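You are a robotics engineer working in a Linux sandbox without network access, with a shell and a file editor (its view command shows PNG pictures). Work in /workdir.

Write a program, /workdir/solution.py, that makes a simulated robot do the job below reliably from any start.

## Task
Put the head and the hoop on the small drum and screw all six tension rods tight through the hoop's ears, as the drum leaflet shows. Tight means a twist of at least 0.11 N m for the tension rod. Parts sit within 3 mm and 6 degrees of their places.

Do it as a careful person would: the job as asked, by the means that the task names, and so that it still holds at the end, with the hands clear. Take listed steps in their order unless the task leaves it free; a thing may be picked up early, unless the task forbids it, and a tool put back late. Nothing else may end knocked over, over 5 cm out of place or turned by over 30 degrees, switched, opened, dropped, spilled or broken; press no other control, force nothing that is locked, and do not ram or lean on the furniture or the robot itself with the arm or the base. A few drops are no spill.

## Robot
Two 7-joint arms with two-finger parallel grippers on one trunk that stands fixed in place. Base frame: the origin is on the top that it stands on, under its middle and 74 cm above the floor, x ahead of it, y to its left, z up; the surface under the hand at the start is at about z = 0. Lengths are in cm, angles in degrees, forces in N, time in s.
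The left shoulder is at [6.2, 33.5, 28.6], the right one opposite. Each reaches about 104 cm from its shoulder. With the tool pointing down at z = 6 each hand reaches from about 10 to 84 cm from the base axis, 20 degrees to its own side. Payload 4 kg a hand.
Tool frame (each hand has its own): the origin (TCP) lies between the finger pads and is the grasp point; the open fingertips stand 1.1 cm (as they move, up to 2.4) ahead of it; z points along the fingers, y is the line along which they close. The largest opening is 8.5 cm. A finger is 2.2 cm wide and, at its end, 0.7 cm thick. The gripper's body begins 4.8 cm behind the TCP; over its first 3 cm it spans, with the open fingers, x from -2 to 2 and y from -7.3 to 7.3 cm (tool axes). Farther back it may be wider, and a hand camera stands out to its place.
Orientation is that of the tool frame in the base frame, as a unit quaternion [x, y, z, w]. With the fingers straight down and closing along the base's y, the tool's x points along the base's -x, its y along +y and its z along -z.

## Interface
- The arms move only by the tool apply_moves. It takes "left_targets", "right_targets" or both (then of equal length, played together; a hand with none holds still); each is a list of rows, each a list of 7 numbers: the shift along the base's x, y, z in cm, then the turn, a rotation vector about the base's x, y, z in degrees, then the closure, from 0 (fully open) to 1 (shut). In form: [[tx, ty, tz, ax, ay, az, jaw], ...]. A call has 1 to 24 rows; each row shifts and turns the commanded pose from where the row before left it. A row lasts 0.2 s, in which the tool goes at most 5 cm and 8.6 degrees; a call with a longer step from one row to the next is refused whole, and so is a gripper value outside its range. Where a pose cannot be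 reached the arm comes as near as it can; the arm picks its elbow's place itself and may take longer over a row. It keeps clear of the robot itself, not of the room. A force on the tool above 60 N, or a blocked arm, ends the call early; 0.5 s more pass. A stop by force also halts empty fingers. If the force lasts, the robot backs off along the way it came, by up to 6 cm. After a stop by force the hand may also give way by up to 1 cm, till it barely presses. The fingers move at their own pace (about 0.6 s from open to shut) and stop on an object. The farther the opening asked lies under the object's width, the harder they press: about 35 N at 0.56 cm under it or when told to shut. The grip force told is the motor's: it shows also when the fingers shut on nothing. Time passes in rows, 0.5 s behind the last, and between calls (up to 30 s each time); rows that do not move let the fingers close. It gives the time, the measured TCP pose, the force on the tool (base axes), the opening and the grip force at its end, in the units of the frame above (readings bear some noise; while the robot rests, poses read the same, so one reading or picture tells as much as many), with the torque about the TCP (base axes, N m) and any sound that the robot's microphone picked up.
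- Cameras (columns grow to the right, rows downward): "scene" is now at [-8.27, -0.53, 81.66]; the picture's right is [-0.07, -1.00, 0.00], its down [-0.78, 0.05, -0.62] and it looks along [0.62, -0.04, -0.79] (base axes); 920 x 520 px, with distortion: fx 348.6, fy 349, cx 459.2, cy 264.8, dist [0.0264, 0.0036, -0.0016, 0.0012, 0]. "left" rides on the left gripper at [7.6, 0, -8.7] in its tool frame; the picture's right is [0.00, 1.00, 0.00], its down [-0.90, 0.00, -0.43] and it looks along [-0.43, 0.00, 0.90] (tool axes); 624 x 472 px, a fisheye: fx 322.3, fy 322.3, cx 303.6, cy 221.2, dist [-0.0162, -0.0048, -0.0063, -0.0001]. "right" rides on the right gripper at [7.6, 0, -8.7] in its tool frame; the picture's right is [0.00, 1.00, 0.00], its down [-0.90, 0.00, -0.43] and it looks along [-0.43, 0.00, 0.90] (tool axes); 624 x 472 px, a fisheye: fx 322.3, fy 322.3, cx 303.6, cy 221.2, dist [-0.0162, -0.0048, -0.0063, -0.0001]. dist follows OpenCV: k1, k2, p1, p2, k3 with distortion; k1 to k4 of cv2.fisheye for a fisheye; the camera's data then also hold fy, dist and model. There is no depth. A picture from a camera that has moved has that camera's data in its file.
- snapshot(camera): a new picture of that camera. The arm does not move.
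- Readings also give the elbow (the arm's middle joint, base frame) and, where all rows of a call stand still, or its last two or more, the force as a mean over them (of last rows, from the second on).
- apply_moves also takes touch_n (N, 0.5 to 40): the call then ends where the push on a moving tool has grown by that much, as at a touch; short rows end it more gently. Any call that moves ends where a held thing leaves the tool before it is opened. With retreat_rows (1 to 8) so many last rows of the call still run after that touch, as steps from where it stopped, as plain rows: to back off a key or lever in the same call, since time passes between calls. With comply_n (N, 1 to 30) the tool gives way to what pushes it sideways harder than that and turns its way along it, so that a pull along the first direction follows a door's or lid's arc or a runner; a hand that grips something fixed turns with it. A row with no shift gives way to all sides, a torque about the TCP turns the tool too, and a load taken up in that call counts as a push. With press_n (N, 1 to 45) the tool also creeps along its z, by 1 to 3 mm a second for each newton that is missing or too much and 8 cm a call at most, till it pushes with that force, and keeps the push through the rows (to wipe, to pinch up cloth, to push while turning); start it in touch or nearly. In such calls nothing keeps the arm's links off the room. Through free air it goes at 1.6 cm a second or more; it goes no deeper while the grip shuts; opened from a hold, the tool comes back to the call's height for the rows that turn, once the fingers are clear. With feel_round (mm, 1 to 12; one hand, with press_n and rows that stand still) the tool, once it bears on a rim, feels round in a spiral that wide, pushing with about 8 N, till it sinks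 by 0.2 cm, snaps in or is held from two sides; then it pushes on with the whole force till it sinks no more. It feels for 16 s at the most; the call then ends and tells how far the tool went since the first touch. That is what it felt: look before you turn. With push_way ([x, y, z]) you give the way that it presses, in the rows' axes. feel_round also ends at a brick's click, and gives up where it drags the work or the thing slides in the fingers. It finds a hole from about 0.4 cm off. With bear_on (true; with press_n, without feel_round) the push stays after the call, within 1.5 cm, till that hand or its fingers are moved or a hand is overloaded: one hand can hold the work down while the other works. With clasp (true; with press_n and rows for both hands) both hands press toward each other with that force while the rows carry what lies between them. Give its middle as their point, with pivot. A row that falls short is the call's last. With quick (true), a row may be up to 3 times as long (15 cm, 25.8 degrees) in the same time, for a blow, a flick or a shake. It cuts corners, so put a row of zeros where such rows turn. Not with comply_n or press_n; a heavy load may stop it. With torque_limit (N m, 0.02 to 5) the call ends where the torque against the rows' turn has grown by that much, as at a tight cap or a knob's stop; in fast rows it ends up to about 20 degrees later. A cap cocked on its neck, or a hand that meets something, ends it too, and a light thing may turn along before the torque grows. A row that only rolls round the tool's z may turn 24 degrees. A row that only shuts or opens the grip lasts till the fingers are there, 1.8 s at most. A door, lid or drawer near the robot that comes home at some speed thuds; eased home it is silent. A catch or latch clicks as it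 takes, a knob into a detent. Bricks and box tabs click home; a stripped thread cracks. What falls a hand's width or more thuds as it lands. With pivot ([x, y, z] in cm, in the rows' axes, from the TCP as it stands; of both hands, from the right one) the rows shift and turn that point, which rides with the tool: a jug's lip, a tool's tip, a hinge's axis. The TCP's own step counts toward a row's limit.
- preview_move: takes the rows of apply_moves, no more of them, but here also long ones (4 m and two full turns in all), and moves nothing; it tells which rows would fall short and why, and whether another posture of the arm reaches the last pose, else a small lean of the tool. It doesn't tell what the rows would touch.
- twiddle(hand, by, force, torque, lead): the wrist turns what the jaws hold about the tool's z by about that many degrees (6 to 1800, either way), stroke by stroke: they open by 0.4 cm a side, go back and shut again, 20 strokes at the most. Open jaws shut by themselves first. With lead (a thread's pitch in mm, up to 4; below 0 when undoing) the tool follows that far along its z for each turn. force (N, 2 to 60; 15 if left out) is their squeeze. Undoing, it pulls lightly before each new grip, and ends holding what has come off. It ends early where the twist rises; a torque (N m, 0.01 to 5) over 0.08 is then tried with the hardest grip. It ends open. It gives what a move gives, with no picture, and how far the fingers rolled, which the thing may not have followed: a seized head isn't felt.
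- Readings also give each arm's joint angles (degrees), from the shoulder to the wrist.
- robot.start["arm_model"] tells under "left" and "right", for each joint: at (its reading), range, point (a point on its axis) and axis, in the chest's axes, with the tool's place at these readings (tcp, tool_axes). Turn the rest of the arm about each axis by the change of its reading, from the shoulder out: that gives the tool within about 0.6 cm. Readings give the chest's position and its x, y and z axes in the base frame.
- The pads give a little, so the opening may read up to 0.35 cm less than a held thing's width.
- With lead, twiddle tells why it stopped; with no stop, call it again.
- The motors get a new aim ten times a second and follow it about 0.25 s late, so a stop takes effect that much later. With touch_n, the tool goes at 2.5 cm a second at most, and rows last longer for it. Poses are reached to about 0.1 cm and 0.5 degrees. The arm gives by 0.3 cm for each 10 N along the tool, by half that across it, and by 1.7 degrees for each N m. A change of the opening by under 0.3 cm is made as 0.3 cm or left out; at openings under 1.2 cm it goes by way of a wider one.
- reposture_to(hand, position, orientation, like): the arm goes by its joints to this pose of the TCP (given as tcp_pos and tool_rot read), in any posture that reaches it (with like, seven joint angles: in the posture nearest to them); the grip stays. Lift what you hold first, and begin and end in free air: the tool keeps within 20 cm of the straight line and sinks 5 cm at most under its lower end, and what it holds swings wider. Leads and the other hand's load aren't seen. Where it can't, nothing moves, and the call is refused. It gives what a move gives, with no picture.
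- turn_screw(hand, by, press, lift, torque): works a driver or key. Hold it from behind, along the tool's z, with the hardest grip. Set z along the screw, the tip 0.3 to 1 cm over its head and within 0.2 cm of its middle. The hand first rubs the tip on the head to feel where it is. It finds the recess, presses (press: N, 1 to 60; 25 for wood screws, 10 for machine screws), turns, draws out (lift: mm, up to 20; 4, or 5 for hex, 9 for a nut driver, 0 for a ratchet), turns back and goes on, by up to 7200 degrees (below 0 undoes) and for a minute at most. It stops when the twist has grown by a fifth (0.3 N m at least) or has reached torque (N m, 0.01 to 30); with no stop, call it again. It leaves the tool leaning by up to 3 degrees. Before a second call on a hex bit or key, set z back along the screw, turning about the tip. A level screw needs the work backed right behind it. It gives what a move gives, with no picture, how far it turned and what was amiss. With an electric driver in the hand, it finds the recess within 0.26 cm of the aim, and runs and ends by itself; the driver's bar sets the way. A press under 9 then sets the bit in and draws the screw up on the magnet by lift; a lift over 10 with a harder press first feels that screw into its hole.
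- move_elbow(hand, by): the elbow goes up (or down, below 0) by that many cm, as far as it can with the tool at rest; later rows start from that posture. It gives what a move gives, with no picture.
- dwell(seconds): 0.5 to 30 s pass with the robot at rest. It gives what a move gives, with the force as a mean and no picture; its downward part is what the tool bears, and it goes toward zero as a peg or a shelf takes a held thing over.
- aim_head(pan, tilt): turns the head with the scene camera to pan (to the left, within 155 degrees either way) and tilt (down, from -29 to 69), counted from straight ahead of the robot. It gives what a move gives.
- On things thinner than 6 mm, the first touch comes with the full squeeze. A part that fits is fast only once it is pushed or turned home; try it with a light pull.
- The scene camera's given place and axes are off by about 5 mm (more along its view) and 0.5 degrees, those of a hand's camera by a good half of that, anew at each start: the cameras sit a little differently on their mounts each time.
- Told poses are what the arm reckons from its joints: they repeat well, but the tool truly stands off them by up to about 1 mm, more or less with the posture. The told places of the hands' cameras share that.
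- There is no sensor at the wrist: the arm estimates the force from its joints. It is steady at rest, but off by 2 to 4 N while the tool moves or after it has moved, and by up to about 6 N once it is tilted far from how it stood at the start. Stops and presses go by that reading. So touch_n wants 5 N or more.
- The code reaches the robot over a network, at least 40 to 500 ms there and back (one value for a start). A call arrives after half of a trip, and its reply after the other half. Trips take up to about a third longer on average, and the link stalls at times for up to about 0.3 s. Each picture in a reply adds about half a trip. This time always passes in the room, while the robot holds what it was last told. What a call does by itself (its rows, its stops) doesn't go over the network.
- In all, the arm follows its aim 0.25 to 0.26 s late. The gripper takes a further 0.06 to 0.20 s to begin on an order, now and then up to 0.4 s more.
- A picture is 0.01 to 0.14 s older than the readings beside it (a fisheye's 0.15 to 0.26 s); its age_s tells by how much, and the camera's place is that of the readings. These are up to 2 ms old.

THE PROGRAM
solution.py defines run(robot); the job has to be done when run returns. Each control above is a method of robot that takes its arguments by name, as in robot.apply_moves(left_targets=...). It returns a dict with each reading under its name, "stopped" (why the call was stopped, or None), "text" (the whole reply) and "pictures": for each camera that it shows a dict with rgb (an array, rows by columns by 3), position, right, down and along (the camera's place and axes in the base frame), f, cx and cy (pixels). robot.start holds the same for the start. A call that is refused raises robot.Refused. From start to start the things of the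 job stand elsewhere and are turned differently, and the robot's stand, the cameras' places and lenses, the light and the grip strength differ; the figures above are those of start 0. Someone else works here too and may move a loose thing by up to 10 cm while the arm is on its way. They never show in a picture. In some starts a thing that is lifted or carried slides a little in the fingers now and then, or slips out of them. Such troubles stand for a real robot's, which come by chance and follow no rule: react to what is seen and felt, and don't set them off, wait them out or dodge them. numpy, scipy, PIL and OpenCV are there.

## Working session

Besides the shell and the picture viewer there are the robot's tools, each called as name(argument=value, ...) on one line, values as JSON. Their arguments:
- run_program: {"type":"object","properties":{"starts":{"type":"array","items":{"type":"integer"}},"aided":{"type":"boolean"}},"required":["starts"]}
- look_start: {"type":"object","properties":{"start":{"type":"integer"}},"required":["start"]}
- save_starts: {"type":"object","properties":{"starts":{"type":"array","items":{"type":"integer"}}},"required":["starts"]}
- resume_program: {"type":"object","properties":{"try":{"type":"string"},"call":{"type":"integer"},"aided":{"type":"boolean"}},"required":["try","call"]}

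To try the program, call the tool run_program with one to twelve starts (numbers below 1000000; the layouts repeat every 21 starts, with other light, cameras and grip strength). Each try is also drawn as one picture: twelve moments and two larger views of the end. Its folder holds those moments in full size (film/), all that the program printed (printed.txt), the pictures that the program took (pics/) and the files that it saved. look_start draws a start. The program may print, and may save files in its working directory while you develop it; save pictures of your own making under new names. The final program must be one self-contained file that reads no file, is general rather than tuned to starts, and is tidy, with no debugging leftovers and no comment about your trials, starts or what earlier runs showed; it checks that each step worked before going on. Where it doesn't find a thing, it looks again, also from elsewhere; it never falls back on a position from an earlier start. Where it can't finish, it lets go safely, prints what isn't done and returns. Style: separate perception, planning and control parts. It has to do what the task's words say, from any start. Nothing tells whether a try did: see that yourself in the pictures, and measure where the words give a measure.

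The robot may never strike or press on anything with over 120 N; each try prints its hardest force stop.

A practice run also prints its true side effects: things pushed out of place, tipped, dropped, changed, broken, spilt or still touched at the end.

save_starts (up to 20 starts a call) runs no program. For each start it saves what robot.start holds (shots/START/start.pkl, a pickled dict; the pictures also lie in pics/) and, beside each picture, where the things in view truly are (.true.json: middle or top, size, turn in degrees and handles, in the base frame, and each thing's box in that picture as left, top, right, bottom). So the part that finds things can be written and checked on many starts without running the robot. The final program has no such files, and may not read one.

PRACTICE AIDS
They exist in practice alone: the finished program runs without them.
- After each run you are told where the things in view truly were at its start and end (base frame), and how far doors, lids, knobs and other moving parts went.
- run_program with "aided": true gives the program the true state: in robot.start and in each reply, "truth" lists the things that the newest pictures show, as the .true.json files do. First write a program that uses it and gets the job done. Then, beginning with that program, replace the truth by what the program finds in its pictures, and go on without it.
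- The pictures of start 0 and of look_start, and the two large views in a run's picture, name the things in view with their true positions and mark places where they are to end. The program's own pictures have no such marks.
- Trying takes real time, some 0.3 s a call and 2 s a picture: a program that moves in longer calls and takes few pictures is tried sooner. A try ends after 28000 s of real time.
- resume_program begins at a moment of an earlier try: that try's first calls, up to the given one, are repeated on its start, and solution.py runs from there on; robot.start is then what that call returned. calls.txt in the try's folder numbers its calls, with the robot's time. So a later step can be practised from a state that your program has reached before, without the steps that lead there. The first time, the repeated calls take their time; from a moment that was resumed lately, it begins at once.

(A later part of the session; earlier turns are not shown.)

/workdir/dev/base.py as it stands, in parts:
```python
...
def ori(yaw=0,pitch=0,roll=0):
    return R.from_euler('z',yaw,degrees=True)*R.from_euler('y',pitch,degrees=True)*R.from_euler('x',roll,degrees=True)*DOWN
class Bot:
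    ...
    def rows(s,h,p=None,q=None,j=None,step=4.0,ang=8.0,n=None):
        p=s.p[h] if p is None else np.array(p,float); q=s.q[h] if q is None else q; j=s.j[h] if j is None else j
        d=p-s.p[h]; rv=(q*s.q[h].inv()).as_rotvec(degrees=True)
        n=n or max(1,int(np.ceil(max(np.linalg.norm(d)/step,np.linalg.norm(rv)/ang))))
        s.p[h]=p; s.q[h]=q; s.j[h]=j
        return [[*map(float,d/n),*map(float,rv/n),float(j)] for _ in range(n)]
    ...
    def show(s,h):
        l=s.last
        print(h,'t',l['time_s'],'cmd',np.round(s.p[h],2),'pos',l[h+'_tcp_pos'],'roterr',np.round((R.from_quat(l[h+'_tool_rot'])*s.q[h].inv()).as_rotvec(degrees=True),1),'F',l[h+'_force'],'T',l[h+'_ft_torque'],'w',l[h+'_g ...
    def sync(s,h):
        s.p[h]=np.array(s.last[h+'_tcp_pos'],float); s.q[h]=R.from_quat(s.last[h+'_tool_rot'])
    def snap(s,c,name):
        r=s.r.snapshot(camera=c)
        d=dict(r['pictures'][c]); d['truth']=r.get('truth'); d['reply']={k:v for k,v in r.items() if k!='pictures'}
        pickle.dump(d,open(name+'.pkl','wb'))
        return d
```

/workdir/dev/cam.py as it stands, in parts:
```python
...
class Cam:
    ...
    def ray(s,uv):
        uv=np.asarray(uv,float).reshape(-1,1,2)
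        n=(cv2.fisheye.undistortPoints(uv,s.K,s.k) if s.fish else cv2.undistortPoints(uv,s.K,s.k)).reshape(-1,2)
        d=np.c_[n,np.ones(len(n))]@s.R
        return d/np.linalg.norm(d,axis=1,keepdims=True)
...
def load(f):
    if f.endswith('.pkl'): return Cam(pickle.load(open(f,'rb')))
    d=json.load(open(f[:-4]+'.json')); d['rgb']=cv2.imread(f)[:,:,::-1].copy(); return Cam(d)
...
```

View /workdir/dev/v.png

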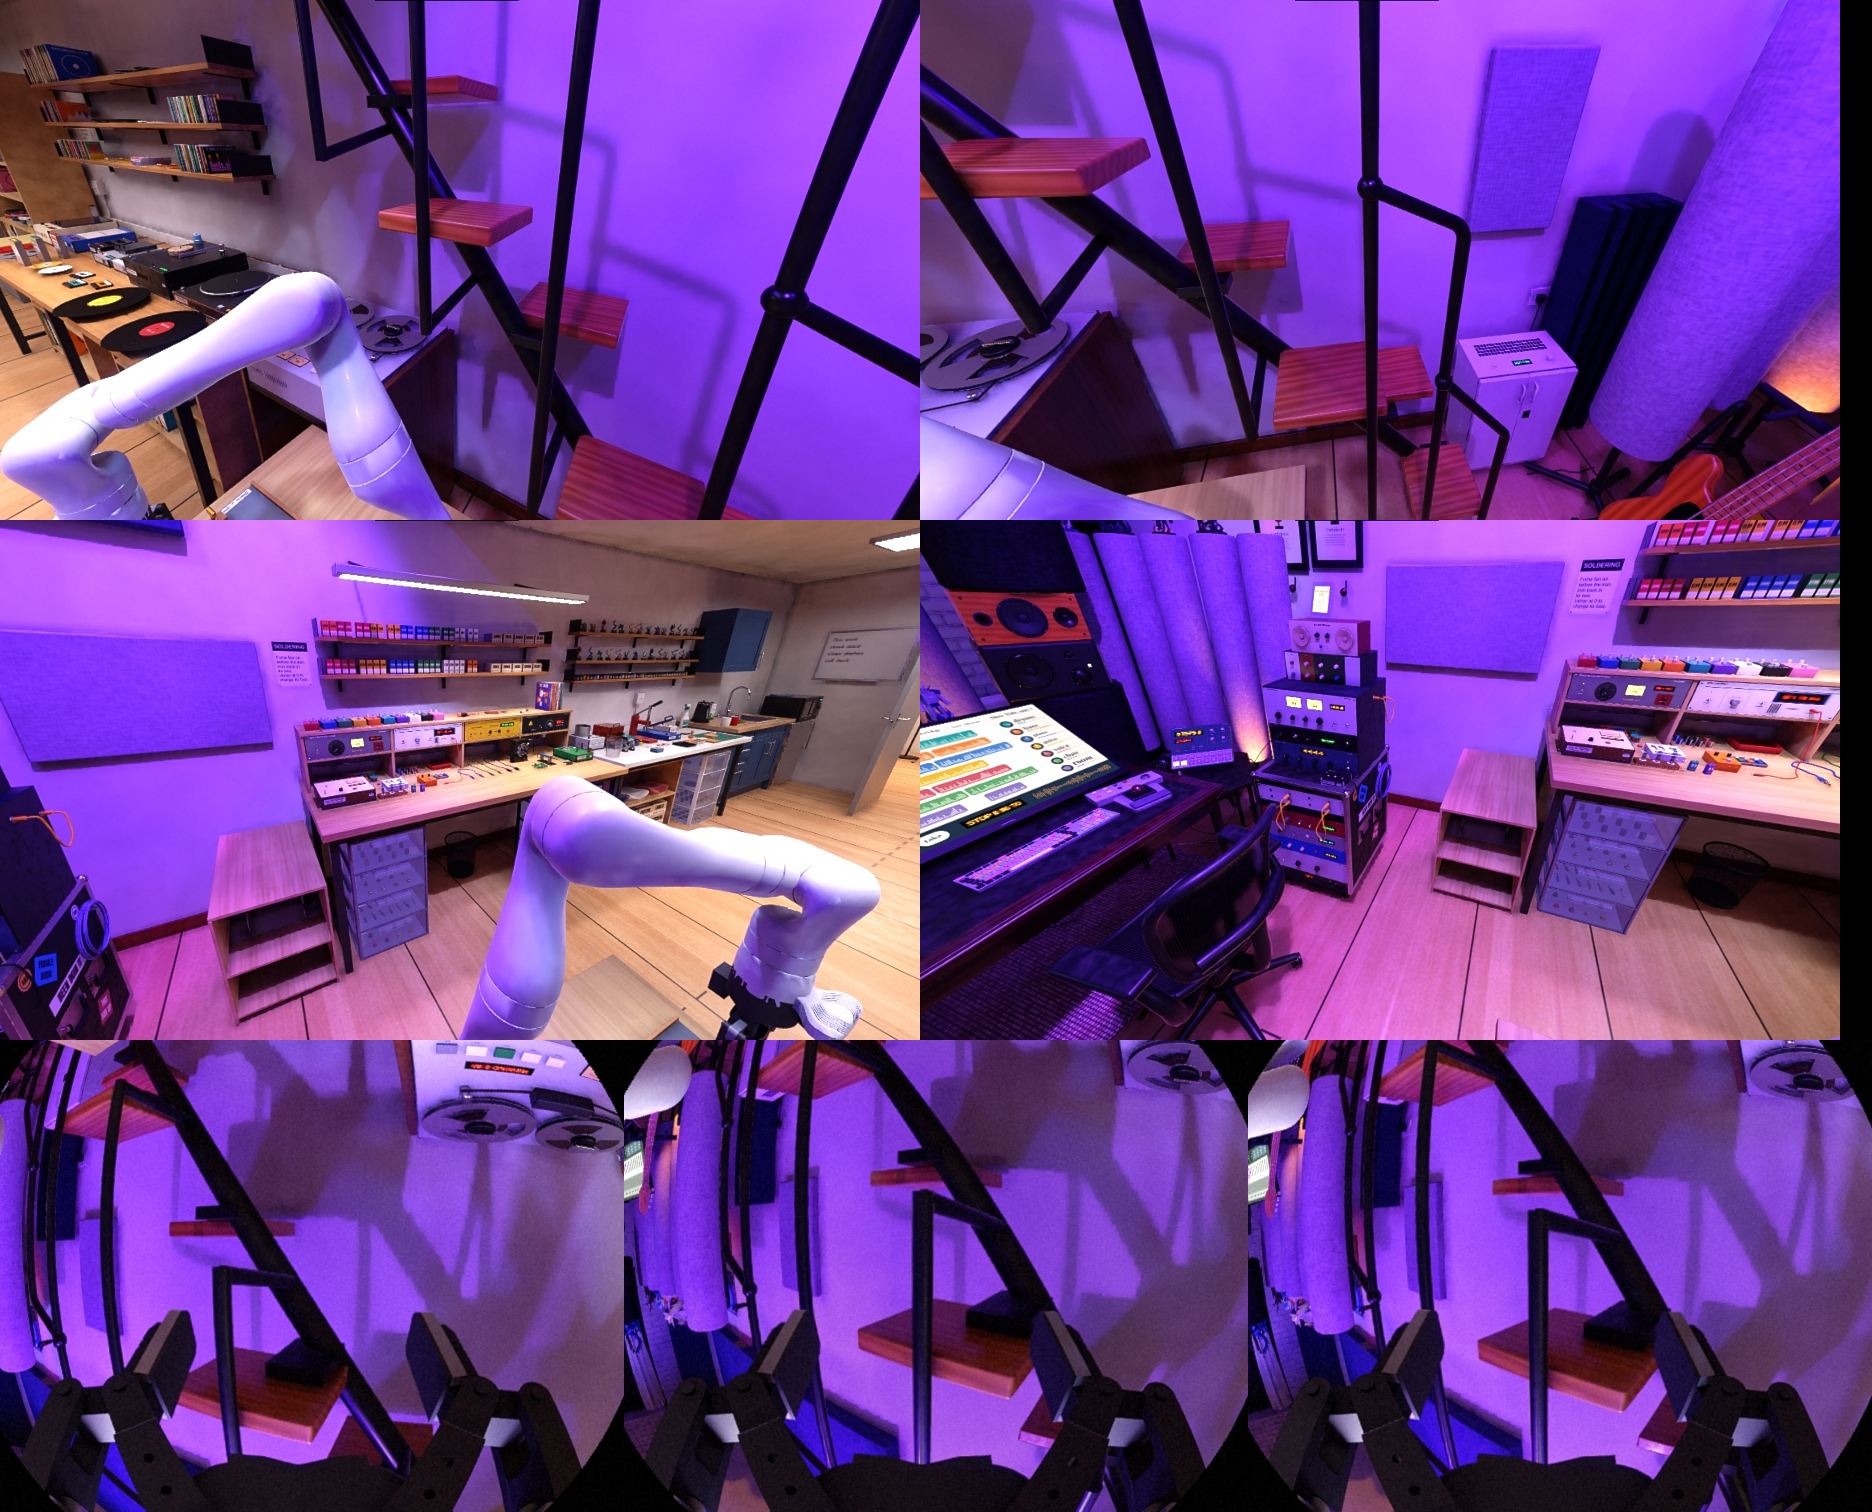

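```bash
cd /workdir/dev; python3 -c "
from cam import *
r='../runs/004_start0/'
def tri(obs):
    A=np.zeros((3,3));b=np.zeros(3);L=[]
    for n,uv in obs:
        c=load(r+n+'.pkl');d=c.ray(uv)[0];M=np.eye(3)-np.outer(d,d);A+=M;b+=M@c.p;L.append((M,c.p))
    X=np.linalg.solve(A,b);print(X.round(1),[round(np.linalg.norm(M@(X-p)),1) for M,p in L]);return X
tri([('sc0',(322,156)),('r0',(220,232)),('r1',(298,155))])
tri([('sc0',(427,330)),('r0',(121,44))])
c=load(r+'sc0.pkl')
for uv in [(535,505),(560,300),(785,300),(715,510)]:
    d=c.ray(uv)[0]; print(uv,(c.p+d*(-63-c.p[1])/d[1]).round(1))
"
```

```text
[ 38.4 -51.   58.2] [np.float64(25.4), np.float64(13.9), np.float64(11.5)]
[ 28.2 -53.5  37. ] [np.float64(13.5), np.float64(13.5)]
(535, 505) [  1.5 -63.   12. ]
(560, 300) [  0.7 -63.   60.9]
(785, 300) [-26.  -63.   67.4]
(715, 510) [-26.1 -63.   30.9]
```

```bash
cd /workdir/dev; python3 -c "
from cam import *
r='../runs/004_start0/'
def tri(obs):
    A=np.zeros((3,3));b=np.zeros(3);L=[]
    for n,uv in obs:
        c=load(r+n+'.pkl');d=c.ray(uv)[0];M=np.eye(3)-np.outer(d,d);A+=M;b+=M@c.p;L.append((M,c.p))
    X=np.linalg.solve(A,b);print(X.round(1),[round(np.linalg.norm(M@(X-p)),1) for M,p in L]);return X
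tri([('r0',(220,232)),('r1',(298,155))])
tri([('sc0',(427,330)),('r0',(220,232)),('r1',(298,155))])
tri([('sc0',(535,508)),('r0',(121,44))])
tri([('sc1',(334,435)),('r0',(121,44))])
"
```

```text
[ 29.1 -63.   46.1] [np.float64(0.1), np.float64(0.1)]
[ 28.8 -63.5  46.2] [np.float64(0.3), np.float64(0.2), np.float64(0.2)]
[  1.7 -63.9  10.3] [np.float64(0.3), np.float64(0.3)]
[  2.1 -63.8  10.7] [np.float64(0.1), np.float64(0.1)]
```

```bash
cd /workdir; cat >> dev/base.py <<'EOF'
    def both(s,pl=None,ql=None,pr=None,qr=None,jl=None,jr=None,step=4.0,ang=8.0,**kw):
        n=1
        for h,p,q in(('left',pl,ql),('right',pr,qr)):
            if p is not None: n=max(n,int(np.ceil(np.linalg.norm(np.array(p)-s.p[h])/step)))
            if q is not None: n=max(n,int(np.ceil(np.degrees((q*s.q[h].inv()).magnitude())/ang)))
        L=s.rows('left',pl,ql,jl,n=n); Rr=s.rows('right',pr,qr,jr,n=n)
        for i in range(0,n,24):
            s.last=s.r.apply_moves(left_targets=L[i:i+24],right_targets=Rr[i:i+24],**kw)
            if s.last['stopped']: break
        s.show('left'); s.show('right'); return s.last
    def truth(s,names=None,cam='scene'):
        r=s.r.snapshot(camera=cam)
        for t in r['truth']:
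            if names is None or any(n in t['name'] for n in names): print('   TRUTH',t['name'],t['centre'],t.get('yaw'),t.get('tilt'),t.get('foot_top_z'))
        return r['truth']
def find(tr,name): return [t for t in tr if t['name']==name]
def jaw(w): return 1-w/8.5
EOF
cat dev/base.py > solution.py; cat >> solution.py <<'EOF'
def cradle(c,zb,gap,tau=20,w=5.0,depth=1.2):
    out={}
    t=np.radians(tau)
    for h,sg in(('left',1),('right',-1)):
        u=np.array([0,sg,0.]); z=-np.sin(t)*u+np.array([0,0,-np.cos(t)]); x=-np.cos(t)*u+np.array([0,0,np.sin(t)])
        P=np.array([c[0],c[1],zb])+u*(np.sqrt(8.25**2-(w/2)**2)+gap)
        out[h]=(P-1.1*x-(2.05-depth)*z, R.from_matrix(np.c_[x,np.cross(z,x),z]))
    return out['left']+out['right']
def run(robot):
    b=Bot(robot)
    tr=robot.start['truth']
    H=find(tr,'drum head')[0]['centre']; S=find(tr,'small drum shell')[0]['centre']
    b.both(None,ori(90),None,ori(-90),jaw(5),jaw(5))
    for h in('left','right'):
        b.last=robot.move_elbow(hand=h,by=15); b.show(h); print(b.last[h+'_elbow'])
    b.both(*cradle(H,18,1.5))
    print(b.last['text'])
    b.both(*cradle(H,3.8,1.2),step=2)
    b.snap('left','l0'); b.snap('right','r0'); b.snap('scene','s0')
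    b.both(*cradle(H,3.8,0.2),step=0.3)
    z=[[0,0,0,0,0,0,jaw(5)]]*6
    b.last=robot.apply_moves(left_targets=z,right_targets=z,press_n=10,clasp=True); b.show('left'); b.show('right'); print(b.last['text'])
    b.truth(['head'])
    b.sync('left'); b.sync('right')
    def carry(d,step,**kw):
        b.both(b.p['left']+d,None,b.p['right']+d,None,step=step,press_n=10,clasp=True,**kw)
        b.truth(['head','shell'])
    carry(np.array([0,0,8.]),1)
    b.snap('left','l1'); b.snap('right','r1')
    carry(np.array([S[0]-H[0],S[1]-H[1],0]),2)
    b.snap('left','l2'); b.snap('right','r2')
    t=find(b.truth(['head']),'drum head')[0]['centre']
    carry(np.array([S[0]-t[0],S[1]-t[1],-2.0]),0.5)
    carry(np.array([0,0,-0.7]),0.2)
    carry(np.array([0,0,-0.7]),0.2)
    b.sync('left'); b.sync('right')
    b.both(b.p['left']+[0,1.5,0],None,b.p['right']+[0,-1.5,0],None,step=0.3)
    b.truth(['head','shell'])
    b.both(b.p['left']+[0,5,12],None,b.p['right']+[0,-5,12],None)
    b.snap('left','l3'); b.snap('right','r3')
EOF
```

```text
(no output)
```

run_program(starts=[0], aided=true)

```text
start 0: the program ran to its end; ended at 37 s after 32 calls; force stops 0; side effects: none; picture: runs/005_start0/film.png
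truly, at the start (base frame, cm): drum head middle [47.0, -27.0, 4.5], turned 90.0 degrees; drum hoop middle [47.0, 24.0, 2.1], turned 90.0 degrees; tension rod middle [63.8, -16.5, 4.7], turned -180.0 degrees; tension rod middle [63.8, -23.0, 4.7], turned -180.0 degrees; tension rod middle [63.8, -29.5, 4.7], turned -180.0 degrees; tension rod middle [63.8, 13.5, 4.7], turned -180.0 degrees; tension rod middle [63.8, 20.0, 4.7], turned -180.0 degrees; tension rod middle [63.8, 26.5, 4.7], turned -180.0 degrees; drum leaflet middle [19.0, -2.2, 13.3], turned 84.0 degrees; small drum shell middle [50.0, -1.5, 5.3], turned 90.0 degrees; small drum tray middle [52.0, -1.5, 2.5], turned 90.0 degrees; reel deck zero button middle [59.2, -67.5, 15.4], slid to -0.0 (shut 0.0, open 0.2)
truly, at the end (base frame, cm): drum head middle [51.0, -11.0, 6.4], turned 88.0 degrees; drum hoop middle [47.0, 24.0, 2.1], turned 90.0 degrees; tension rod middle [63.8, -16.5, 4.7], turned -180.0 degrees; tension rod middle [63.8, -23.0, 4.7], turned -180.0 degrees; tension rod middle [63.8, -29.5, 4.7], turned -180.0 degrees; tension rod middle [63.8, 13.5, 4.7], turned -180.0 degrees; tension rod middle [63.8, 20.0, 4.7], turned -180.0 degrees; tension rod middle [63.8, 26.5, 4.7], turned -180.0 degrees; small drum shell middle [51.0, -0.2, 5.3], turned 97.0 degrees; small drum tray middle [52.0, -1.5, 2.5], turned 90.0 degrees; drum leaflet middle [19.0, -2.2, 13.3], turned 84.0 degrees
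truly, parts that move: reel deck zero button slides from 0 (shut) to 2 (open) mm: -0 at the start, -0 to -0 on the way, -0 at the end; reel deck stop button slides from 0 (shut) to 2 (open) mm: -0 at the start, -0 to -0 on the way, -0 at the end; reel deck play button slides from 0 (shut) to 2 (open) mm: -0 at the start, -0 to -0 on the way, -0 at the end; reel deck wind button slides from 0 (shut) to 2 (open) mm: -0 at the start, -0 to -0 on the way, -0 at the end; reel deck rewind button slides from 0 (shut) to 2 (open) mm: -0 at the start, -0 to -0 on the way, -0 at the end
.6, -13.6, 6.2] 93.0 35 [0.4, 12.0]
left t 29.2 cmd [51.55 19.67 10.18] pos [51.48, 17.14, 10.23] roterr [-0.5 -0.1  0.1] F [0.6, -1.0, -0.8] T [-0.01, 0.06, 0.06] w 5.04 0.1 J [-11.6, 39.5, -27.6, 101.1, -4.1, 39.3, 83.4] stop None []
right t 29.2 cmd [51.49  1.48 10.31] pos [51.54, 3.3, 10.21] roterr [-0.3  0.5 -0.3] F [-1.7, -8.4, 0.9] T [0.38, -0.13, -0.14] w 5.09 0.3 J [20.7, 43.6, -14.8, 87.4, -10.4, 40.2, 66.3] stop None []
   TRUTH drum head [50.7, -11.3, 6.6] 91.0 38 [0.7, 12.5]
   TRUTH small drum shell [50.5, -1.1, 5.3] 94.0 0 [1.0, 9.5]
left t 30.8 cmd [51.55 19.67  9.48] pos [51.45, 16.35, 9.59] roterr [-0.5 -0.1  0.1] F [-0.1, 0.7, 1.0] T [0.04, 0.13, -0.07] w 5.04 0.1 J [-10.3, 40.3, -27.3, 101.3, -4.0, 38.1, 82.6] stop None []
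right t 30.8 cmd [51.49  1.48  9.61] pos [51.68, 4.13, 9.55] roterr [-0.1  0.5 -0.3] F [-0.8, -8.5, 2.4] T [0.19, -0.07, -0.08] w 5.16 0.6 J [21.6, 44.7, -14.6, 86.7, -10.3, 39.5, 65.8] stop None []
   TRUTH drum head [50.9, -11.2, 6.5] 89.0 37 [1.0, 12.0]
   TRUTH small drum shell [50.8, -0.7, 5.3] 96.0 0 [1.0, 9.5]
left t 32.6 cmd [51.55 19.67  8.78] pos [51.47, 15.67, 8.88] roterr [-0.7  0.   0. ] F [-0.4, 1.0, 0.0] T [-0.09, 0.03, 0.06] w 5.04 0.2 J [-9.4, 41.2, -27.1, 101.4, -3.9, 36.9, 82.1] stop None []
right t 32.6 cmd [51.49  1.48  8.91] pos [51.7, 4.66, 9.07] roterr [ 0.2  0.1 -0.1] F [-0.2, -11.3, 5.7] T [0.47, 0.29, 0.13] w 4.8 0.5 J [22.0, 45.3, -14.7, 86.6, -10.2, 38.6, 65.7] stop None []
   TRUTH drum head [51.0, -11.1, 6.4] 88.0 36 [0.8, 12.0]
   TRUTH small drum shell [51.0, -0.2, 5.3] 97.0 0 [1.0, 9.5]
left t 34.5 cmd [51.47 17.17  8.88] pos [51.44, 17.13, 8.93] roterr [ 0.2 -0.1  0.1] F [0.1, -2.9, -0.5] T [0.33, -0.04, 0.02] w 5.04 0.1 J [-11.4, 40.9, -27.4, 101.8, -3.7, 37.3, 83.5] stop None []
right t 34.5 cmd [51.7   3.16  9.07] pos [51.46, 3.76, 8.89] roterr [0.1 0.1 0.2] F [0.1, 0.4, -1.1] T [-0.14, 0.07, -0.06] w 5.11 0.1 J [20.7, 45.0, -15.4, 88.1, -10.3, 37.7, 66.8] stop None []
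   TRUTH drum head [51.0, -11.0, 6.4] 88.0 36 [0.8, 12.0]
   TRUTH small drum shell [51.0, -0.2, 5.3] 97.0 0 [1.0, 9.5]
left t 36.3 cmd [51.47 22.17 20.88] pos [51.53, 22.19, 20.96] roterr [ 0.3 -0.2  0.1] F [-0.9, -1.0, -1.1] T [0.1, -0.01, -0.07] w 5.04 0.0 J [-20.3, 29.9, -30.8, 94.1, -6.0, 57.3, 86.5] stop None []
right t 36.3 cmd [51.7  -1.84 21.07] pos [51.45, -1.3, 20.91] roterr [ 0.  -0.   0.1] F [-0.6, -0.3, -0.8] T [-0.04, -0.01, 0.02] w 5.11 0.0 J [14.2, 33.0, -17.1, 85.3, -10.4, 53.5, 67.5] stop None []
```

```bash
cd /workdir; cat runs/005_start0/printed.txt | cut -c1-260 | grep -v "^left_\|^right_\|^chest\|^head pan" | head -50; cat > dev/mont.py <<'EOF'
import sys,cv2,pickle,numpy as np
# usage: mont.py rundir cols scale names...
d,cols,sc=sys.argv[1],int(sys.argv[2]),float(sys.argv[3])
ims=[]
for n in sys.argv[4:]:
    im=cv2.imread(f'{d}/{n}') if n.endswith('.png') else pickle.load(open(f'{d}/{n}.pkl','rb'))['rgb'][:,:,::-1].copy()
    if im.shape[1]!=624: im=cv2.resize(im[24:496,148:772],(624,472))
    im=cv2.resize(im,None,fx=sc,fy=sc,interpolation=cv2.INTER_CUBIC); cv2.putText(im,n,(5,20),0,0.6,(0,255,0),2); ims.append(im)
while len(ims)%cols: ims.append(np.zeros_like(ims[0]))
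cv2.imwrite('/workdir/dev/v.png',np.vstack([np.hstack(ims[i:i+cols]) for i in range(0,len(ims),cols)]))
EOF
python3 dev/mont.py runs/005_start0 3 1 l0 r0 s0 l1 r1 l2 r2 l3 r3
```

```text
left t 3.0 cmd [36.1  10.7  36.89] pos [36.08, 10.67, 36.85] roterr [0.2 0.1 0.2] F [-0.3, -0.6, 0.4] T [-0.01, -0.01, -0.1] w 5.04 0.0 J [26.0, 9.1, -12.7, 85.4, 2.1, 85.9, 51.2] stop None []
right t 3.0 cmd [ 46.29 -28.52  33.33] pos [46.25, -28.63, 33.33] roterr [ 0.2 -0.1 -0. ] F [1.2, -0.8, -0.1] T [-0.01, 0.25, -0.17] w 5.04 0.1 J [-33.0, 21.0, -55.8, 85.4, 17.3, 82.6, 66.8] stop None []
left t 3.9 cmd [36.1  10.7  36.89] pos [36.08, 10.68, 36.84] roterr [ 0.2  0.1 -0.2] F [-0.3, -0.5, 0.5] T [-0.01, -0.01, -0.1] w 5.04 0.2 J [26.0, 9.1, -12.7, 85.5, 2.1, 85.9, 51.4] stop None []
[12.1, 30.6, 70.22]
right t 6.1 cmd [ 46.29 -28.52  33.33] pos [46.26, -28.52, 33.29] roterr [ 0.2 -0.1  0.2] F [1.4, -1.7, -0.2] T [0.29, 0.28, -0.14] w 5.04 0.0 J [-9.1, 14.2, -19.8, 86.2, 4.7, 80.3, 79.3] stop None []
[15.9, -35.19, 69.41]
left t 9.2 cmd [ 47.   -16.31  18.42] pos [46.96, -16.32, 18.57] roterr [ 0.2 -0.1 -0.2] F [-0.7, -0.1, -0.5] T [-0.17, -0.09, -0.11] w 5.04 0.1 J [34.5, 42.4, -16.9, 72.2, -2.9, 52.2, 46.0] stop None []
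right t 9.2 cmd [ 47.   -37.69  18.42] pos [46.98, -37.71, 18.39] roterr [-0.2 -0.1  0.1] F [1.0, -0.4, 0.7] T [0.0, 0.22, 0.0] w 5.04 0.0 J [-32.2, 27.4, -16.7, 100.3, -13.1, 59.8, 114.3] stop None []
time_s: 9.2
left joints allow a turn about the tool's z of: [170.0, -250.0]
right joints allow a turn about the tool's z of: [340.0, -140.0]
left t 11.4 cmd [ 47.   -16.61   4.22] pos [46.97, -16.66, 4.36] roterr [ 0.2 -0.1 -0.2] F [0.1, -0.2, -0.6] T [0.17, -0.08, 0.06] w 5.04 0.1 J [35.1, 53.6, -15.7, 79.1, -3.1, 34.6, 49.5] stop None []
right t 11.4 cmd [ 47.   -37.39   4.22] pos [46.98, -37.41, 4.23] roterr [-0.  -0.1  0.2] F [0.1, -0.3, 0.5] T [0.04, 0.09, 0.09] w 5.04 0.1 J [-31.6, 42.5, -16.8, 108.0, -12.4, 37.7, 118.8] stop None []
left t 14.3 cmd [ 47.   -17.61   4.22] pos [47.02, -17.6, 4.25] roterr [ 0.2 -0.1 -0.2] F [-0.3, -1.5, -0.4] T [0.07, 0.03, 0.0] w 5.04 0.0 J [36.2, 54.3, -15.3, 77.4, -3.0, 35.3, 48.8] stop None []
right t 14.3 cmd [ 47.   -36.39   4.22] pos [46.96, -36.4, 4.21] roterr [-0.2 -0.1  0.1] F [0.0, -2.5, 0.4] T [0.21, 0.17, -0.16] w 5.04 0.1 J [-30.5, 42.3, -17.0, 108.7, -12.7, 36.9, 117.9] stop None []
left t 16.1 cmd [ 47.   -17.61   4.22] pos [47.15, -17.93, 4.18] roterr [ 0.5  0.1 -0.2] F [-1.5, 8.9, 0.7] T [-0.19, 0.01, 0.04] w 5.09 0.9 J [36.5, 54.8, -15.2, 76.4, -3.0, 36.1, 48.4] stop None []
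right t 16.1 cmd [ 47.   -36.39   4.22] pos [47.09, -36.12, 4.31] roterr [-0.2 -0.4 -0.2] F [-0.3, -11.3, 0.1] T [0.29, 0.1, 0.06] w 5.04 0.6 J [-30.2, 42.1, -17.2, 108.9, -12.9, 36.4, 117.5] stop None []
time_s: 16.1
left joints allow a turn about the tool's z of: [170.0, -260.0]
right joints allow a turn about the tool's z of: [340.0, -130.0]
   TRUTH drum head [47.1, -27.0, 4.5] 90.0 1 [3.7, 5.3]
left t 18.5 cmd [ 47.15 -17.93  12.18] pos [47.15, -17.96, 12.03] roterr [ 0.2 -0.  -0. ] F [-0.4, 8.1, -2.4] T [0.17, 0.0, -0.37] w 5.09 1.5 J [36.6, 48.4, -15.5, 73.0, -2.9, 45.7, 46.4] stop None []
right t 18.5 cmd [ 47.09 -36.12  12.31] pos [47.06, -36.12, 12.2] roterr [-0.1 -0.1 -0.1] F [-1.4, -10.0, -1.5] T [-0.03, -0.05, 0.04] w 5.09 0.9 J [-31.1, 32.9, -18.1, 105.8, -12.6, 48.2, 114.0] stop None []
   TRUTH drum head [47.1, -27.1, 12.4] 90.0 1 [11.6, 13.3]
   TRUTH small drum shell [50.0, -1.5, 5.3] 90.0 0 [1.0, 9.5]
left t 22.3 cmd [50.15  7.57 12.18] pos [49.99, 9.37, 12.31] roterr [-0.5 -0.1  0.1] F [-0.7, -2.3, -1.5] T [0.1, -0.25, 0.12] w 5.04 0.0 J [-1.0, 37.1, -26.4, 100.0, -5.3, 39.0, 74.4] stop None []
right t 22.3 cmd [ 50.09 -10.62  12.31] pos [50.0, -12.43, 12.25] roterr [0.3 0.1 0.2] F [-0.5, -2.1, 1.3] T [0.02, -0.08, -0.11] w 5.04 0.0 J [-0.3, 35.0, -19.2, 101.9, -13.2, 39.9, 84.8] stop None []
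   TRUTH drum head [48.6, -13.6, 6.2] 93.0 35 [0.4, 12.0]
   TRUTH small drum shell [50.0, -1.5, 5.3] 90.0 0 [1.0, 9.5]
   TRUTH drum head [48.6, -13.6, 6.2] 93.0 35 [0.4, 12.0]
left t 29.2 cmd [51.55 19.67 10.18] pos [51.48, 17.14, 10.23] roterr [-0.5 -0.1  0.1] F [0.6, -1.0, -0.8] T [-0.01, 0.06, 0.06] w 5.04 0.1 J [-11.6, 39.5, -27.6, 101.1, -4.1, 39.3, 83.4] stop None []
right t 29.2 cmd [51.49  1.48 10.31] pos [51.54, 3.3, 10.21] roterr [-0.3  0.5 -0.3] F [-1.7, -8.4, 0.9] T [0.38, -0.13, -0.14] w 5.09 0.3 J [20.7, 43.6, -14.8, 87.4, -10.4, 40.2, 66.3] stop None []
   TRUTH drum head [50.7, -11.3, 6.6] 91.0 38 [0.7, 12.5]
   TRUTH small drum shell [50.5, -1.1, 5.3] 94.0 0 [1.0, 9.5]
left t 30.8 cmd [51.55 19.67  9.48] pos [51.45, 16.35, 9.59] roterr [-0.5 -0.1  0.1] F [-0.1, 0.7, 1.0] T [0.04, 0.13, -0.07] w 5.04 0.1 J [-10.3, 40.3, -27.3, 101.3, -4.0, 38.1, 82.6] stop None []
right t 30.8 cmd [51.49  1.48  9.61] pos [51.68, 4.13, 9.55] roterr [-0.1  0.5 -0.3] F [-0.8, -8.5, 2.4] T [0.19, -0.07, -0.08] w 5.16 0.6 J [21.6, 44.7, -14.6, 86.7, -10.3, 39.5, 65.8] stop None []
   TRUTH drum head [50.9, -11.2, 6.5] 89.0 37 [1.0, 12.0]
   TRUTH small drum shell [50.8, -0.7, 5.3] 96.0 0 [1.0, 9.5]
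left t 32.6 cmd [51.55 19.67  8.78] pos [51.47, 15.67, 8.88] roterr [-0.7  0.   0. ] F [-0.4, 1.0, 0.0] T [-0.09, 0.03, 0.06] w 5.04 0.2 J [-9.4, 41.2, -27.1, 101.4, -3.9, 36.9, 82.1] stop None []
right t 32.6 cmd [51.49  1.48  8.91] pos [51.7, 4.66, 9.07] roterr [ 0.2  0.1 -0.1] F [-0.2, -11.3, 5.7] T [0.47, 0.29, 0.13] w 4.8 0.5 J [22.0, 45.3, -14.7, 86.6, -10.2, 38.6, 65.7] stop None []
   TRUTH drum head [51.0, -11.1, 6.4] 88.0 36 [0.8, 12.0]
   TRUTH small drum shell [51.0, -0.2, 5.3] 97.0 0 [1.0, 9.5]
left t 34.5 cmd [51.47 17.17  8.88] pos [51.44, 17.13, 8.93] roterr [ 0.2 -0.1  0.1] F [0.1, -2.9, -0.5] T [0.33, -0.04, 0.02] w 5.04 0.1 J [-11.4, 40.9, -27.4, 101.8, -3.7, 37.3, 83.5] stop None []
right t 34.5 cmd [51.7   3.16  9.07] pos [51.46, 3.76, 8.89] roterr [0.1 0.1 0.2] F [0.1, 0.4, -1.1] T [-0.14, 0.07, -0.06] w 5.11 0.1 J [20.7, 45.0, -15.4, 88.1, -10.3, 37.7, 66.8] stop None []
   TRUTH drum head [51.0, -11.0, 6.4] 88.0 36 [0.8, 12.0]
   TRUTH small drum shell [51.0, -0.2, 5.3] 97.0 0 [1.0, 9.5]
left t 36.3 cmd [51.47 22.17 20.88] pos [51.53, 22.19, 20.96] roterr [ 0.3 -0.2  0.1] F [-0.9, -1.0, -1.1] T [0.1, -0.01, -0.07] w 5.04 0.0 J [-20.3, 29.9, -30.8, 94.1, -6.0, 57.3, 86.5] stop None []
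right t 36.3 cmd [51.7  -1.84 21.07] pos [51.45, -1.3, 20.91] roterr [ 0.  -0.   0.1] F [-0.6, -0.3, -0.8] T [-0.04, -0.01, 0.02] w 5.11 0.0 J [14.2, 33.0, -17.1, 85.3, -10.4, 53.5, 67.5] stop None []
```

View /workdir/dev/v.png

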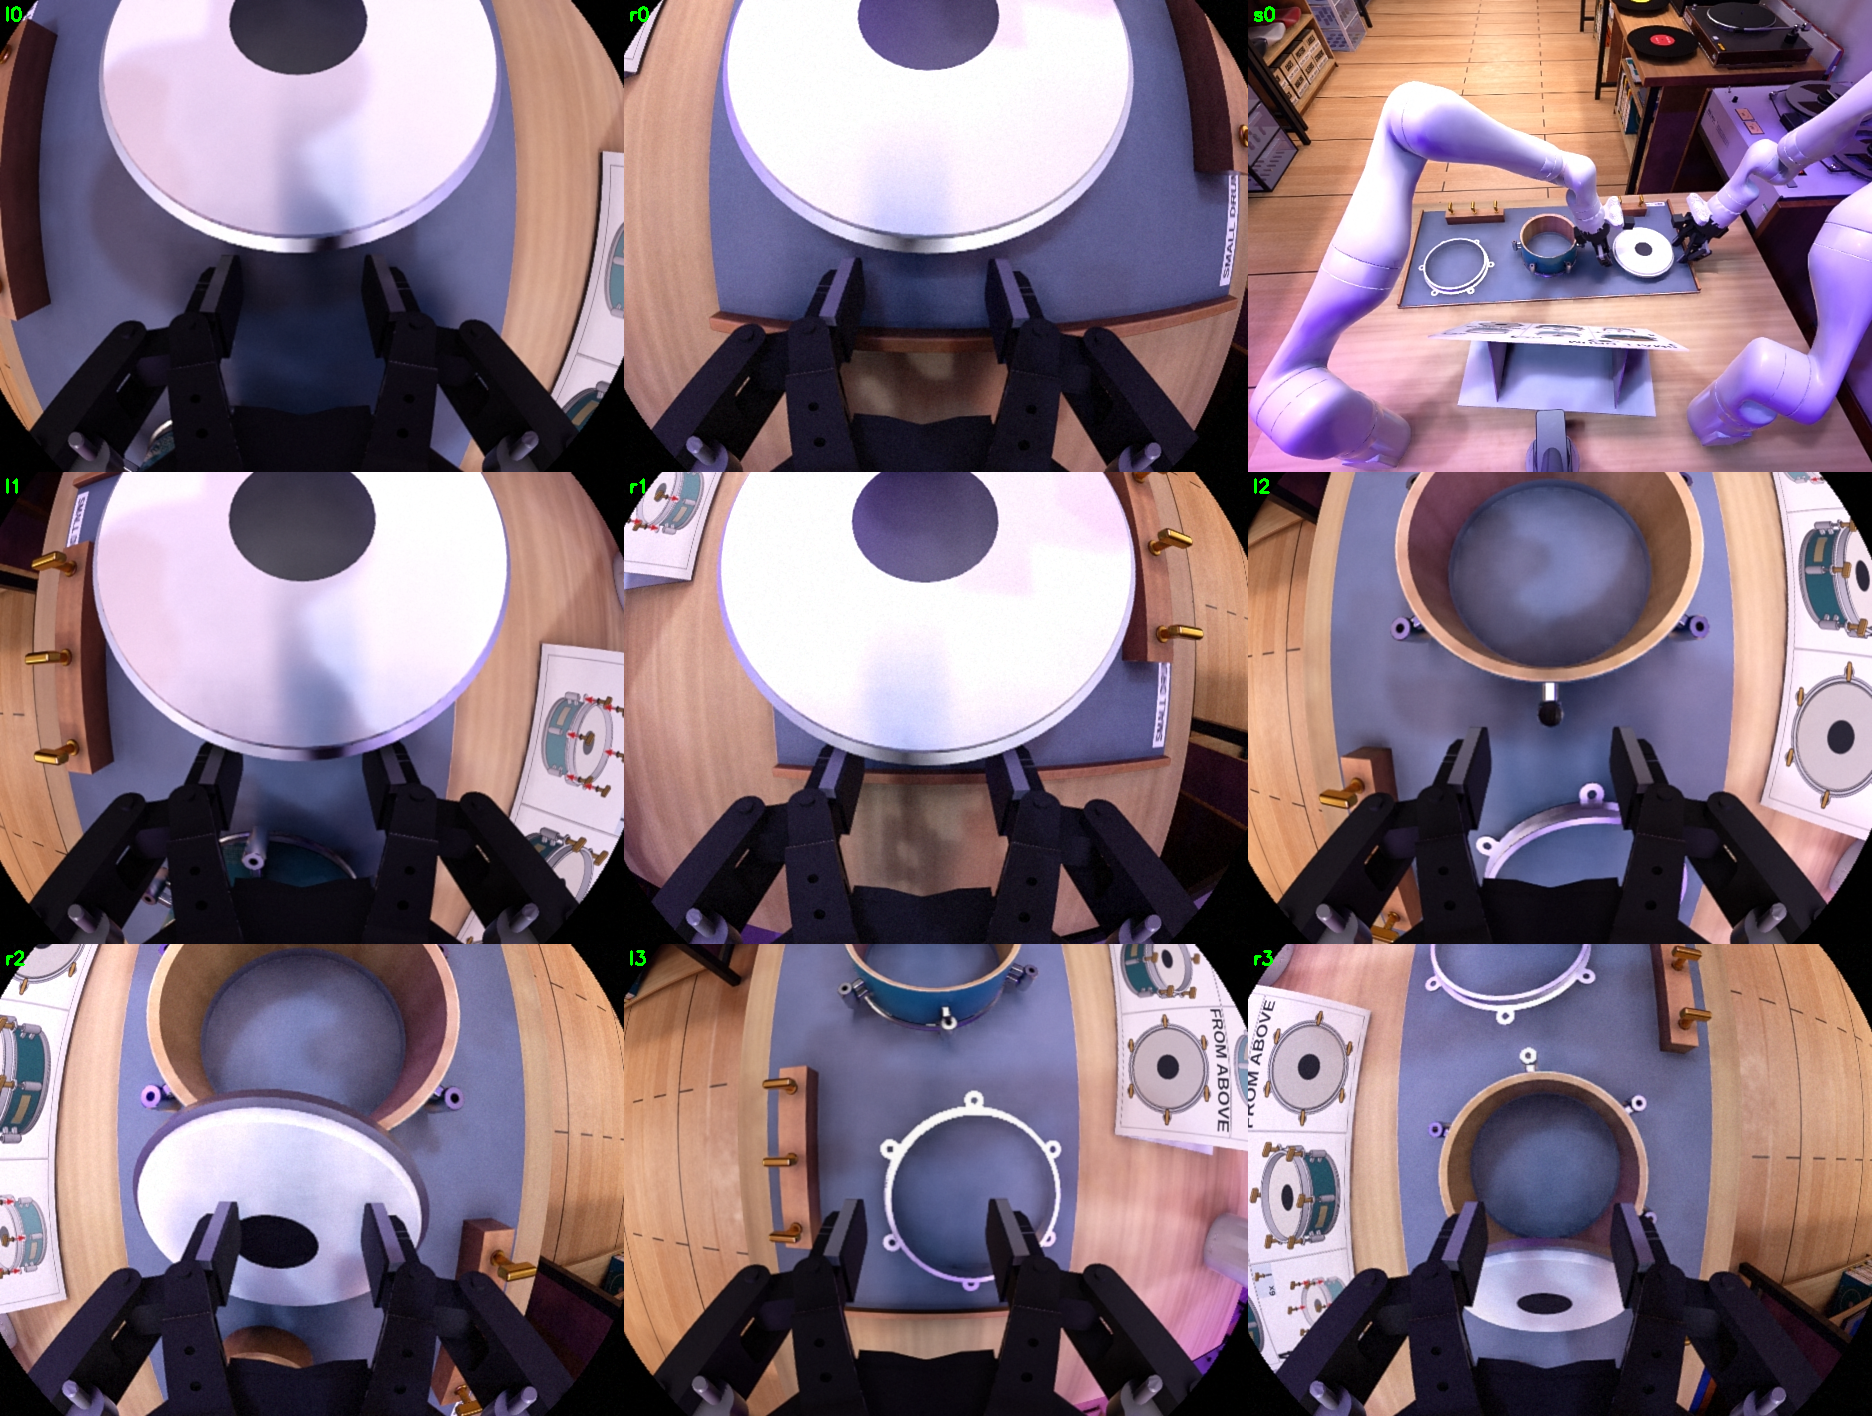

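```bash
cd /workdir; cat >> dev/base.py <<'EOF'
def cradle(c,zb,gap,tau=20,w=5.0,depth=1.2):
    out={}
    t=np.radians(tau)
    for h,sg in(('left',1),('right',-1)):
        u=np.array([0,sg,0.]); z=-np.sin(t)*u+np.array([0,0,-np.cos(t)]); x=-np.cos(t)*u+np.array([0,0,np.sin(t)])
        P=np.array([c[0],c[1],zb])+u*(np.sqrt(8.25**2-(w/2)**2)+gap)
        out[h]=(P-1.1*x-(2.05-depth)*z, R.from_matrix(np.c_[x,np.cross(z,x),z]))
    return out['left']+out['right']
EOF
cat dev/base.py > solution.py; cat >> solution.py <<'EOF'
def run(robot):
    b=Bot(robot)
    tr=robot.start['truth']
    H=find(tr,'drum head')[0]['centre']; S=find(tr,'small drum shell')[0]['centre']
    b.both(None,ori(90),None,ori(-90),jaw(5),jaw(5))
    for h in('left','right'):
        b.last=robot.move_elbow(hand=h,by=15); b.show(h); print(b.last[h+'_elbow'])
    b.both(*cradle(H,18,1.5))
    b.both(*cradle(H,3.8,1.2),step=2)
    for g in (0.2,0.0,-0.1,-0.2,-0.3):
        b.both(*cradle(H,3.8,g),step=0.3)
    b.truth(['head'])
    def carry(d,step,**kw):
        b.both(b.p['left']+d,None,b.p['right']+d,None,step=step,**kw)
        b.truth(['head','shell'])
    carry(np.array([0,0,8.5]),1)
    b.snap('left','l1'); b.snap('right','r1')
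    carry(np.array([S[0]-H[0],S[1]-H[1],0]),1.1)
    b.snap('left','l2'); b.snap('right','r2')
    t=find(b.truth(['head']),'drum head')[0]['centre']
    carry(np.array([S[0]-t[0],S[1]-t[1],-2.4]),0.5)
    t=find(b.truth(['head']),'drum head')[0]['centre']
    carry(np.array([S[0]-t[0],S[1]-t[1],0]),0.5)
    for i in range(4): carry(np.array([0,0,-0.4]),0.2)
    b.both(b.p['left']+[0,1.5,0],None,b.p['right']+[0,-1.5,0],None,step=0.2)
    b.truth(['head','shell'])
    b.both(b.p['left']+[0,5,12],None,b.p['right']+[0,-5,12],None)
    b.snap('left','l3'); b.snap('right','r3')
EOF
```

```text
(no output)
```

run_program(starts=[0], aided=true)

```text
start 0: the program ran to its end; ended at 37 s after 38 calls; force stops 0; side effects: none; picture: runs/006_start0/film.png
truly, at the start (base frame, cm): drum head middle [47.0, -27.0, 4.5], turned 90.0 degrees; drum hoop middle [47.0, 24.0, 2.1], turned 90.0 degrees; tension rod middle [63.8, -16.5, 4.7], turned -180.0 degrees; tension rod middle [63.8, -23.0, 4.7], turned -180.0 degrees; tension rod middle [63.8, -29.5, 4.7], turned -180.0 degrees; tension rod middle [63.8, 13.5, 4.7], turned -180.0 degrees; tension rod middle [63.8, 20.0, 4.7], turned -180.0 degrees; tension rod middle [63.8, 26.5, 4.7], turned -180.0 degrees; drum leaflet middle [19.0, -2.2, 13.3], turned 84.0 degrees; small drum shell middle [50.0, -1.5, 5.3], turned 90.0 degrees; small drum tray middle [52.0, -1.5, 2.5], turned 90.0 degrees; reel deck zero button middle [59.2, -67.5, 15.4], slid to -0.0 (shut 0.0, open 0.2)
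truly, at the end (base frame, cm): drum head middle [50.0, -1.5, 9.0], turned 89.0 degrees; drum hoop middle [47.0, 24.0, 2.1], turned 90.0 degrees; tension rod middle [63.8, -16.5, 4.7], turned -180.0 degrees; tension rod middle [63.8, -23.0, 4.7], turned -180.0 degrees; tension rod middle [63.8, -29.5, 4.7], turned -180.0 degrees; tension rod middle [63.8, 13.5, 4.7], turned -180.0 degrees; tension rod middle [63.8, 20.0, 4.7], turned -180.0 degrees; tension rod middle [63.8, 26.5, 4.7], turned -180.0 degrees; small drum shell middle [50.0, -1.5, 5.3], turned 90.0 degrees; small drum tray middle [52.0, -1.5, 2.5], turned 90.0 degrees; drum leaflet middle [19.0, -2.2, 13.3], turned 84.0 degrees
truly, parts that move: reel deck zero button slides from 0 (shut) to 2 (open) mm: -0 at the start, -0 to -0 on the way, -0 at the end; reel deck stop button slides from 0 (shut) to 2 (open) mm: -0 at the start, -0 to -0 on the way, -0 at the end; reel deck play button slides from 0 (shut) to 2 (open) mm: -0 at the start, -0 to -0 on the way, -0 at the end; reel deck wind button slides from 0 (shut) to 2 (open) mm: -0 at the start, -0 to -0 on the way, -0 at the end; reel deck rewind button slides from 0 (shut) to 2 (open) mm: -0 at the start, -0 to -0 on the way, -0 at the end
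UTH small drum shell [50.0, -1.5, 5.3] 90.0 0 [1.0, 9.5]
left t 30.2 cmd [50.1   7.49  9.52] pos [49.99, 7.61, 9.56] roterr [0.2 0.1 0.1] F [1.4, 2.7, 1.3] T [0.37, 0.23, 0.05] w 5.04 0.9 J [3.2, 40.0, -23.6, 100.2, -6.4, 35.3, 74.0] stop None []
right t 30.2 cmd [ 50.1  -10.29   9.52] pos [50.0, -10.6, 9.48] roterr [-0.   0.1 -0.1] F [0.5, -4.6, 1.4] T [-0.38, 0.14, -0.06] w 5.04 0.9 J [3.4, 38.1, -17.2, 102.3, -14.8, 35.9, 84.9] stop None []
   TRUTH drum head [50.0, -1.5, 9.8] 90.0 0 [9.1, 10.5]
   TRUTH small drum shell [50.0, -1.5, 5.3] 90.0 0 [1.0, 9.5]
left t 31.6 cmd [50.1   7.49  9.12] pos [50.04, 7.64, 9.14] roterr [0.2 0.1 0.1] F [0.6, 2.9, 0.4] T [0.25, 0.11, 0.07] w 5.04 1.2 J [3.2, 40.5, -23.5, 100.3, -6.2, 34.7, 74.2] stop None []
right t 31.6 cmd [ 50.1  -10.29   9.12] pos [50.02, -10.57, 9.13] roterr [ 0.   0.  -0.2] F [1.0, -4.3, 1.7] T [-0.23, 0.13, -0.15] w 5.04 0.6 J [3.4, 38.5, -17.3, 102.5, -14.8, 35.3, 85.0] stop None []
   TRUTH drum head [50.0, -1.5, 9.4] 90.0 0 [8.7, 10.1]
   TRUTH small drum shell [50.0, -1.5, 5.3] 90.0 0 [1.0, 9.5]
left t 33.0 cmd [50.1   7.49  8.72] pos [50.01, 7.64, 8.76] roterr [0.  0.1 0.1] F [-0.2, 2.6, 0.1] T [0.24, 0.02, -0.12] w 5.09 0.5 J [3.2, 40.8, -23.5, 100.6, -6.2, 34.1, 74.3] stop None []
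right t 33.0 cmd [ 50.1  -10.29   8.72] pos [49.97, -10.56, 8.73] roterr [ 0.   0.  -0.2] F [1.4, -4.1, 1.3] T [-0.1, 0.4, -0.11] w 5.04 0.4 J [3.4, 38.9, -17.4, 102.7, -14.8, 34.7, 85.1] stop None []
   TRUTH drum head [50.0, -1.5, 9.1] 90.0 0 [8.4, 9.7]
   TRUTH small drum shell [50.0, -1.5, 5.3] 90.0 0 [1.0, 9.5]
left t 35.4 cmd [50.1   8.99  8.72] pos [49.92, 8.94, 8.81] roterr [-0.   0.2  0.1] F [1.1, -2.1, -0.8] T [0.07, -0.04, -0.09] w 5.04 0.0 J [1.1, 40.6, -24.2, 101.5, -6.2, 34.1, 75.8] stop None []
right t 35.4 cmd [ 50.1  -11.79   8.72] pos [49.99, -11.93, 8.71] roterr [0. 0. 0.] F [1.3, 0.5, -0.6] T [-0.18, 0.25, -0.04] w 5.04 0.0 J [1.2, 38.8, -17.9, 103.4, -14.7, 34.8, 86.9] stop None []
   TRUTH drum head [50.0, -1.5, 9.0] 89.0 0 [8.3, 9.7]
   TRUTH small drum shell [50.0, -1.5, 5.3] 90.0 0 [1.0, 9.5]
left t 37.1 cmd [50.1  13.99 20.72] pos [49.94, 13.92, 20.8] roterr [0.  0.1 0.1] F [0.2, -0.8, -1.9] T [-0.04, -0.01, -0.17] w 5.04 0.1 J [-7.8, 28.4, -27.4, 95.8, -8.2, 53.2, 78.4] stop None []
right t 37.1 cmd [ 50.1  -16.79  20.72] pos [49.94, -16.93, 20.73] roterr [ 0.1 -0.1 -0. ] F [-0.2, -1.0, -1.1] T [0.06, -0.01, -0.07] w 5.04 0.1 J [-4.9, 26.2, -17.0, 97.2, -15.2, 54.8, 88.3] stop None []
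```

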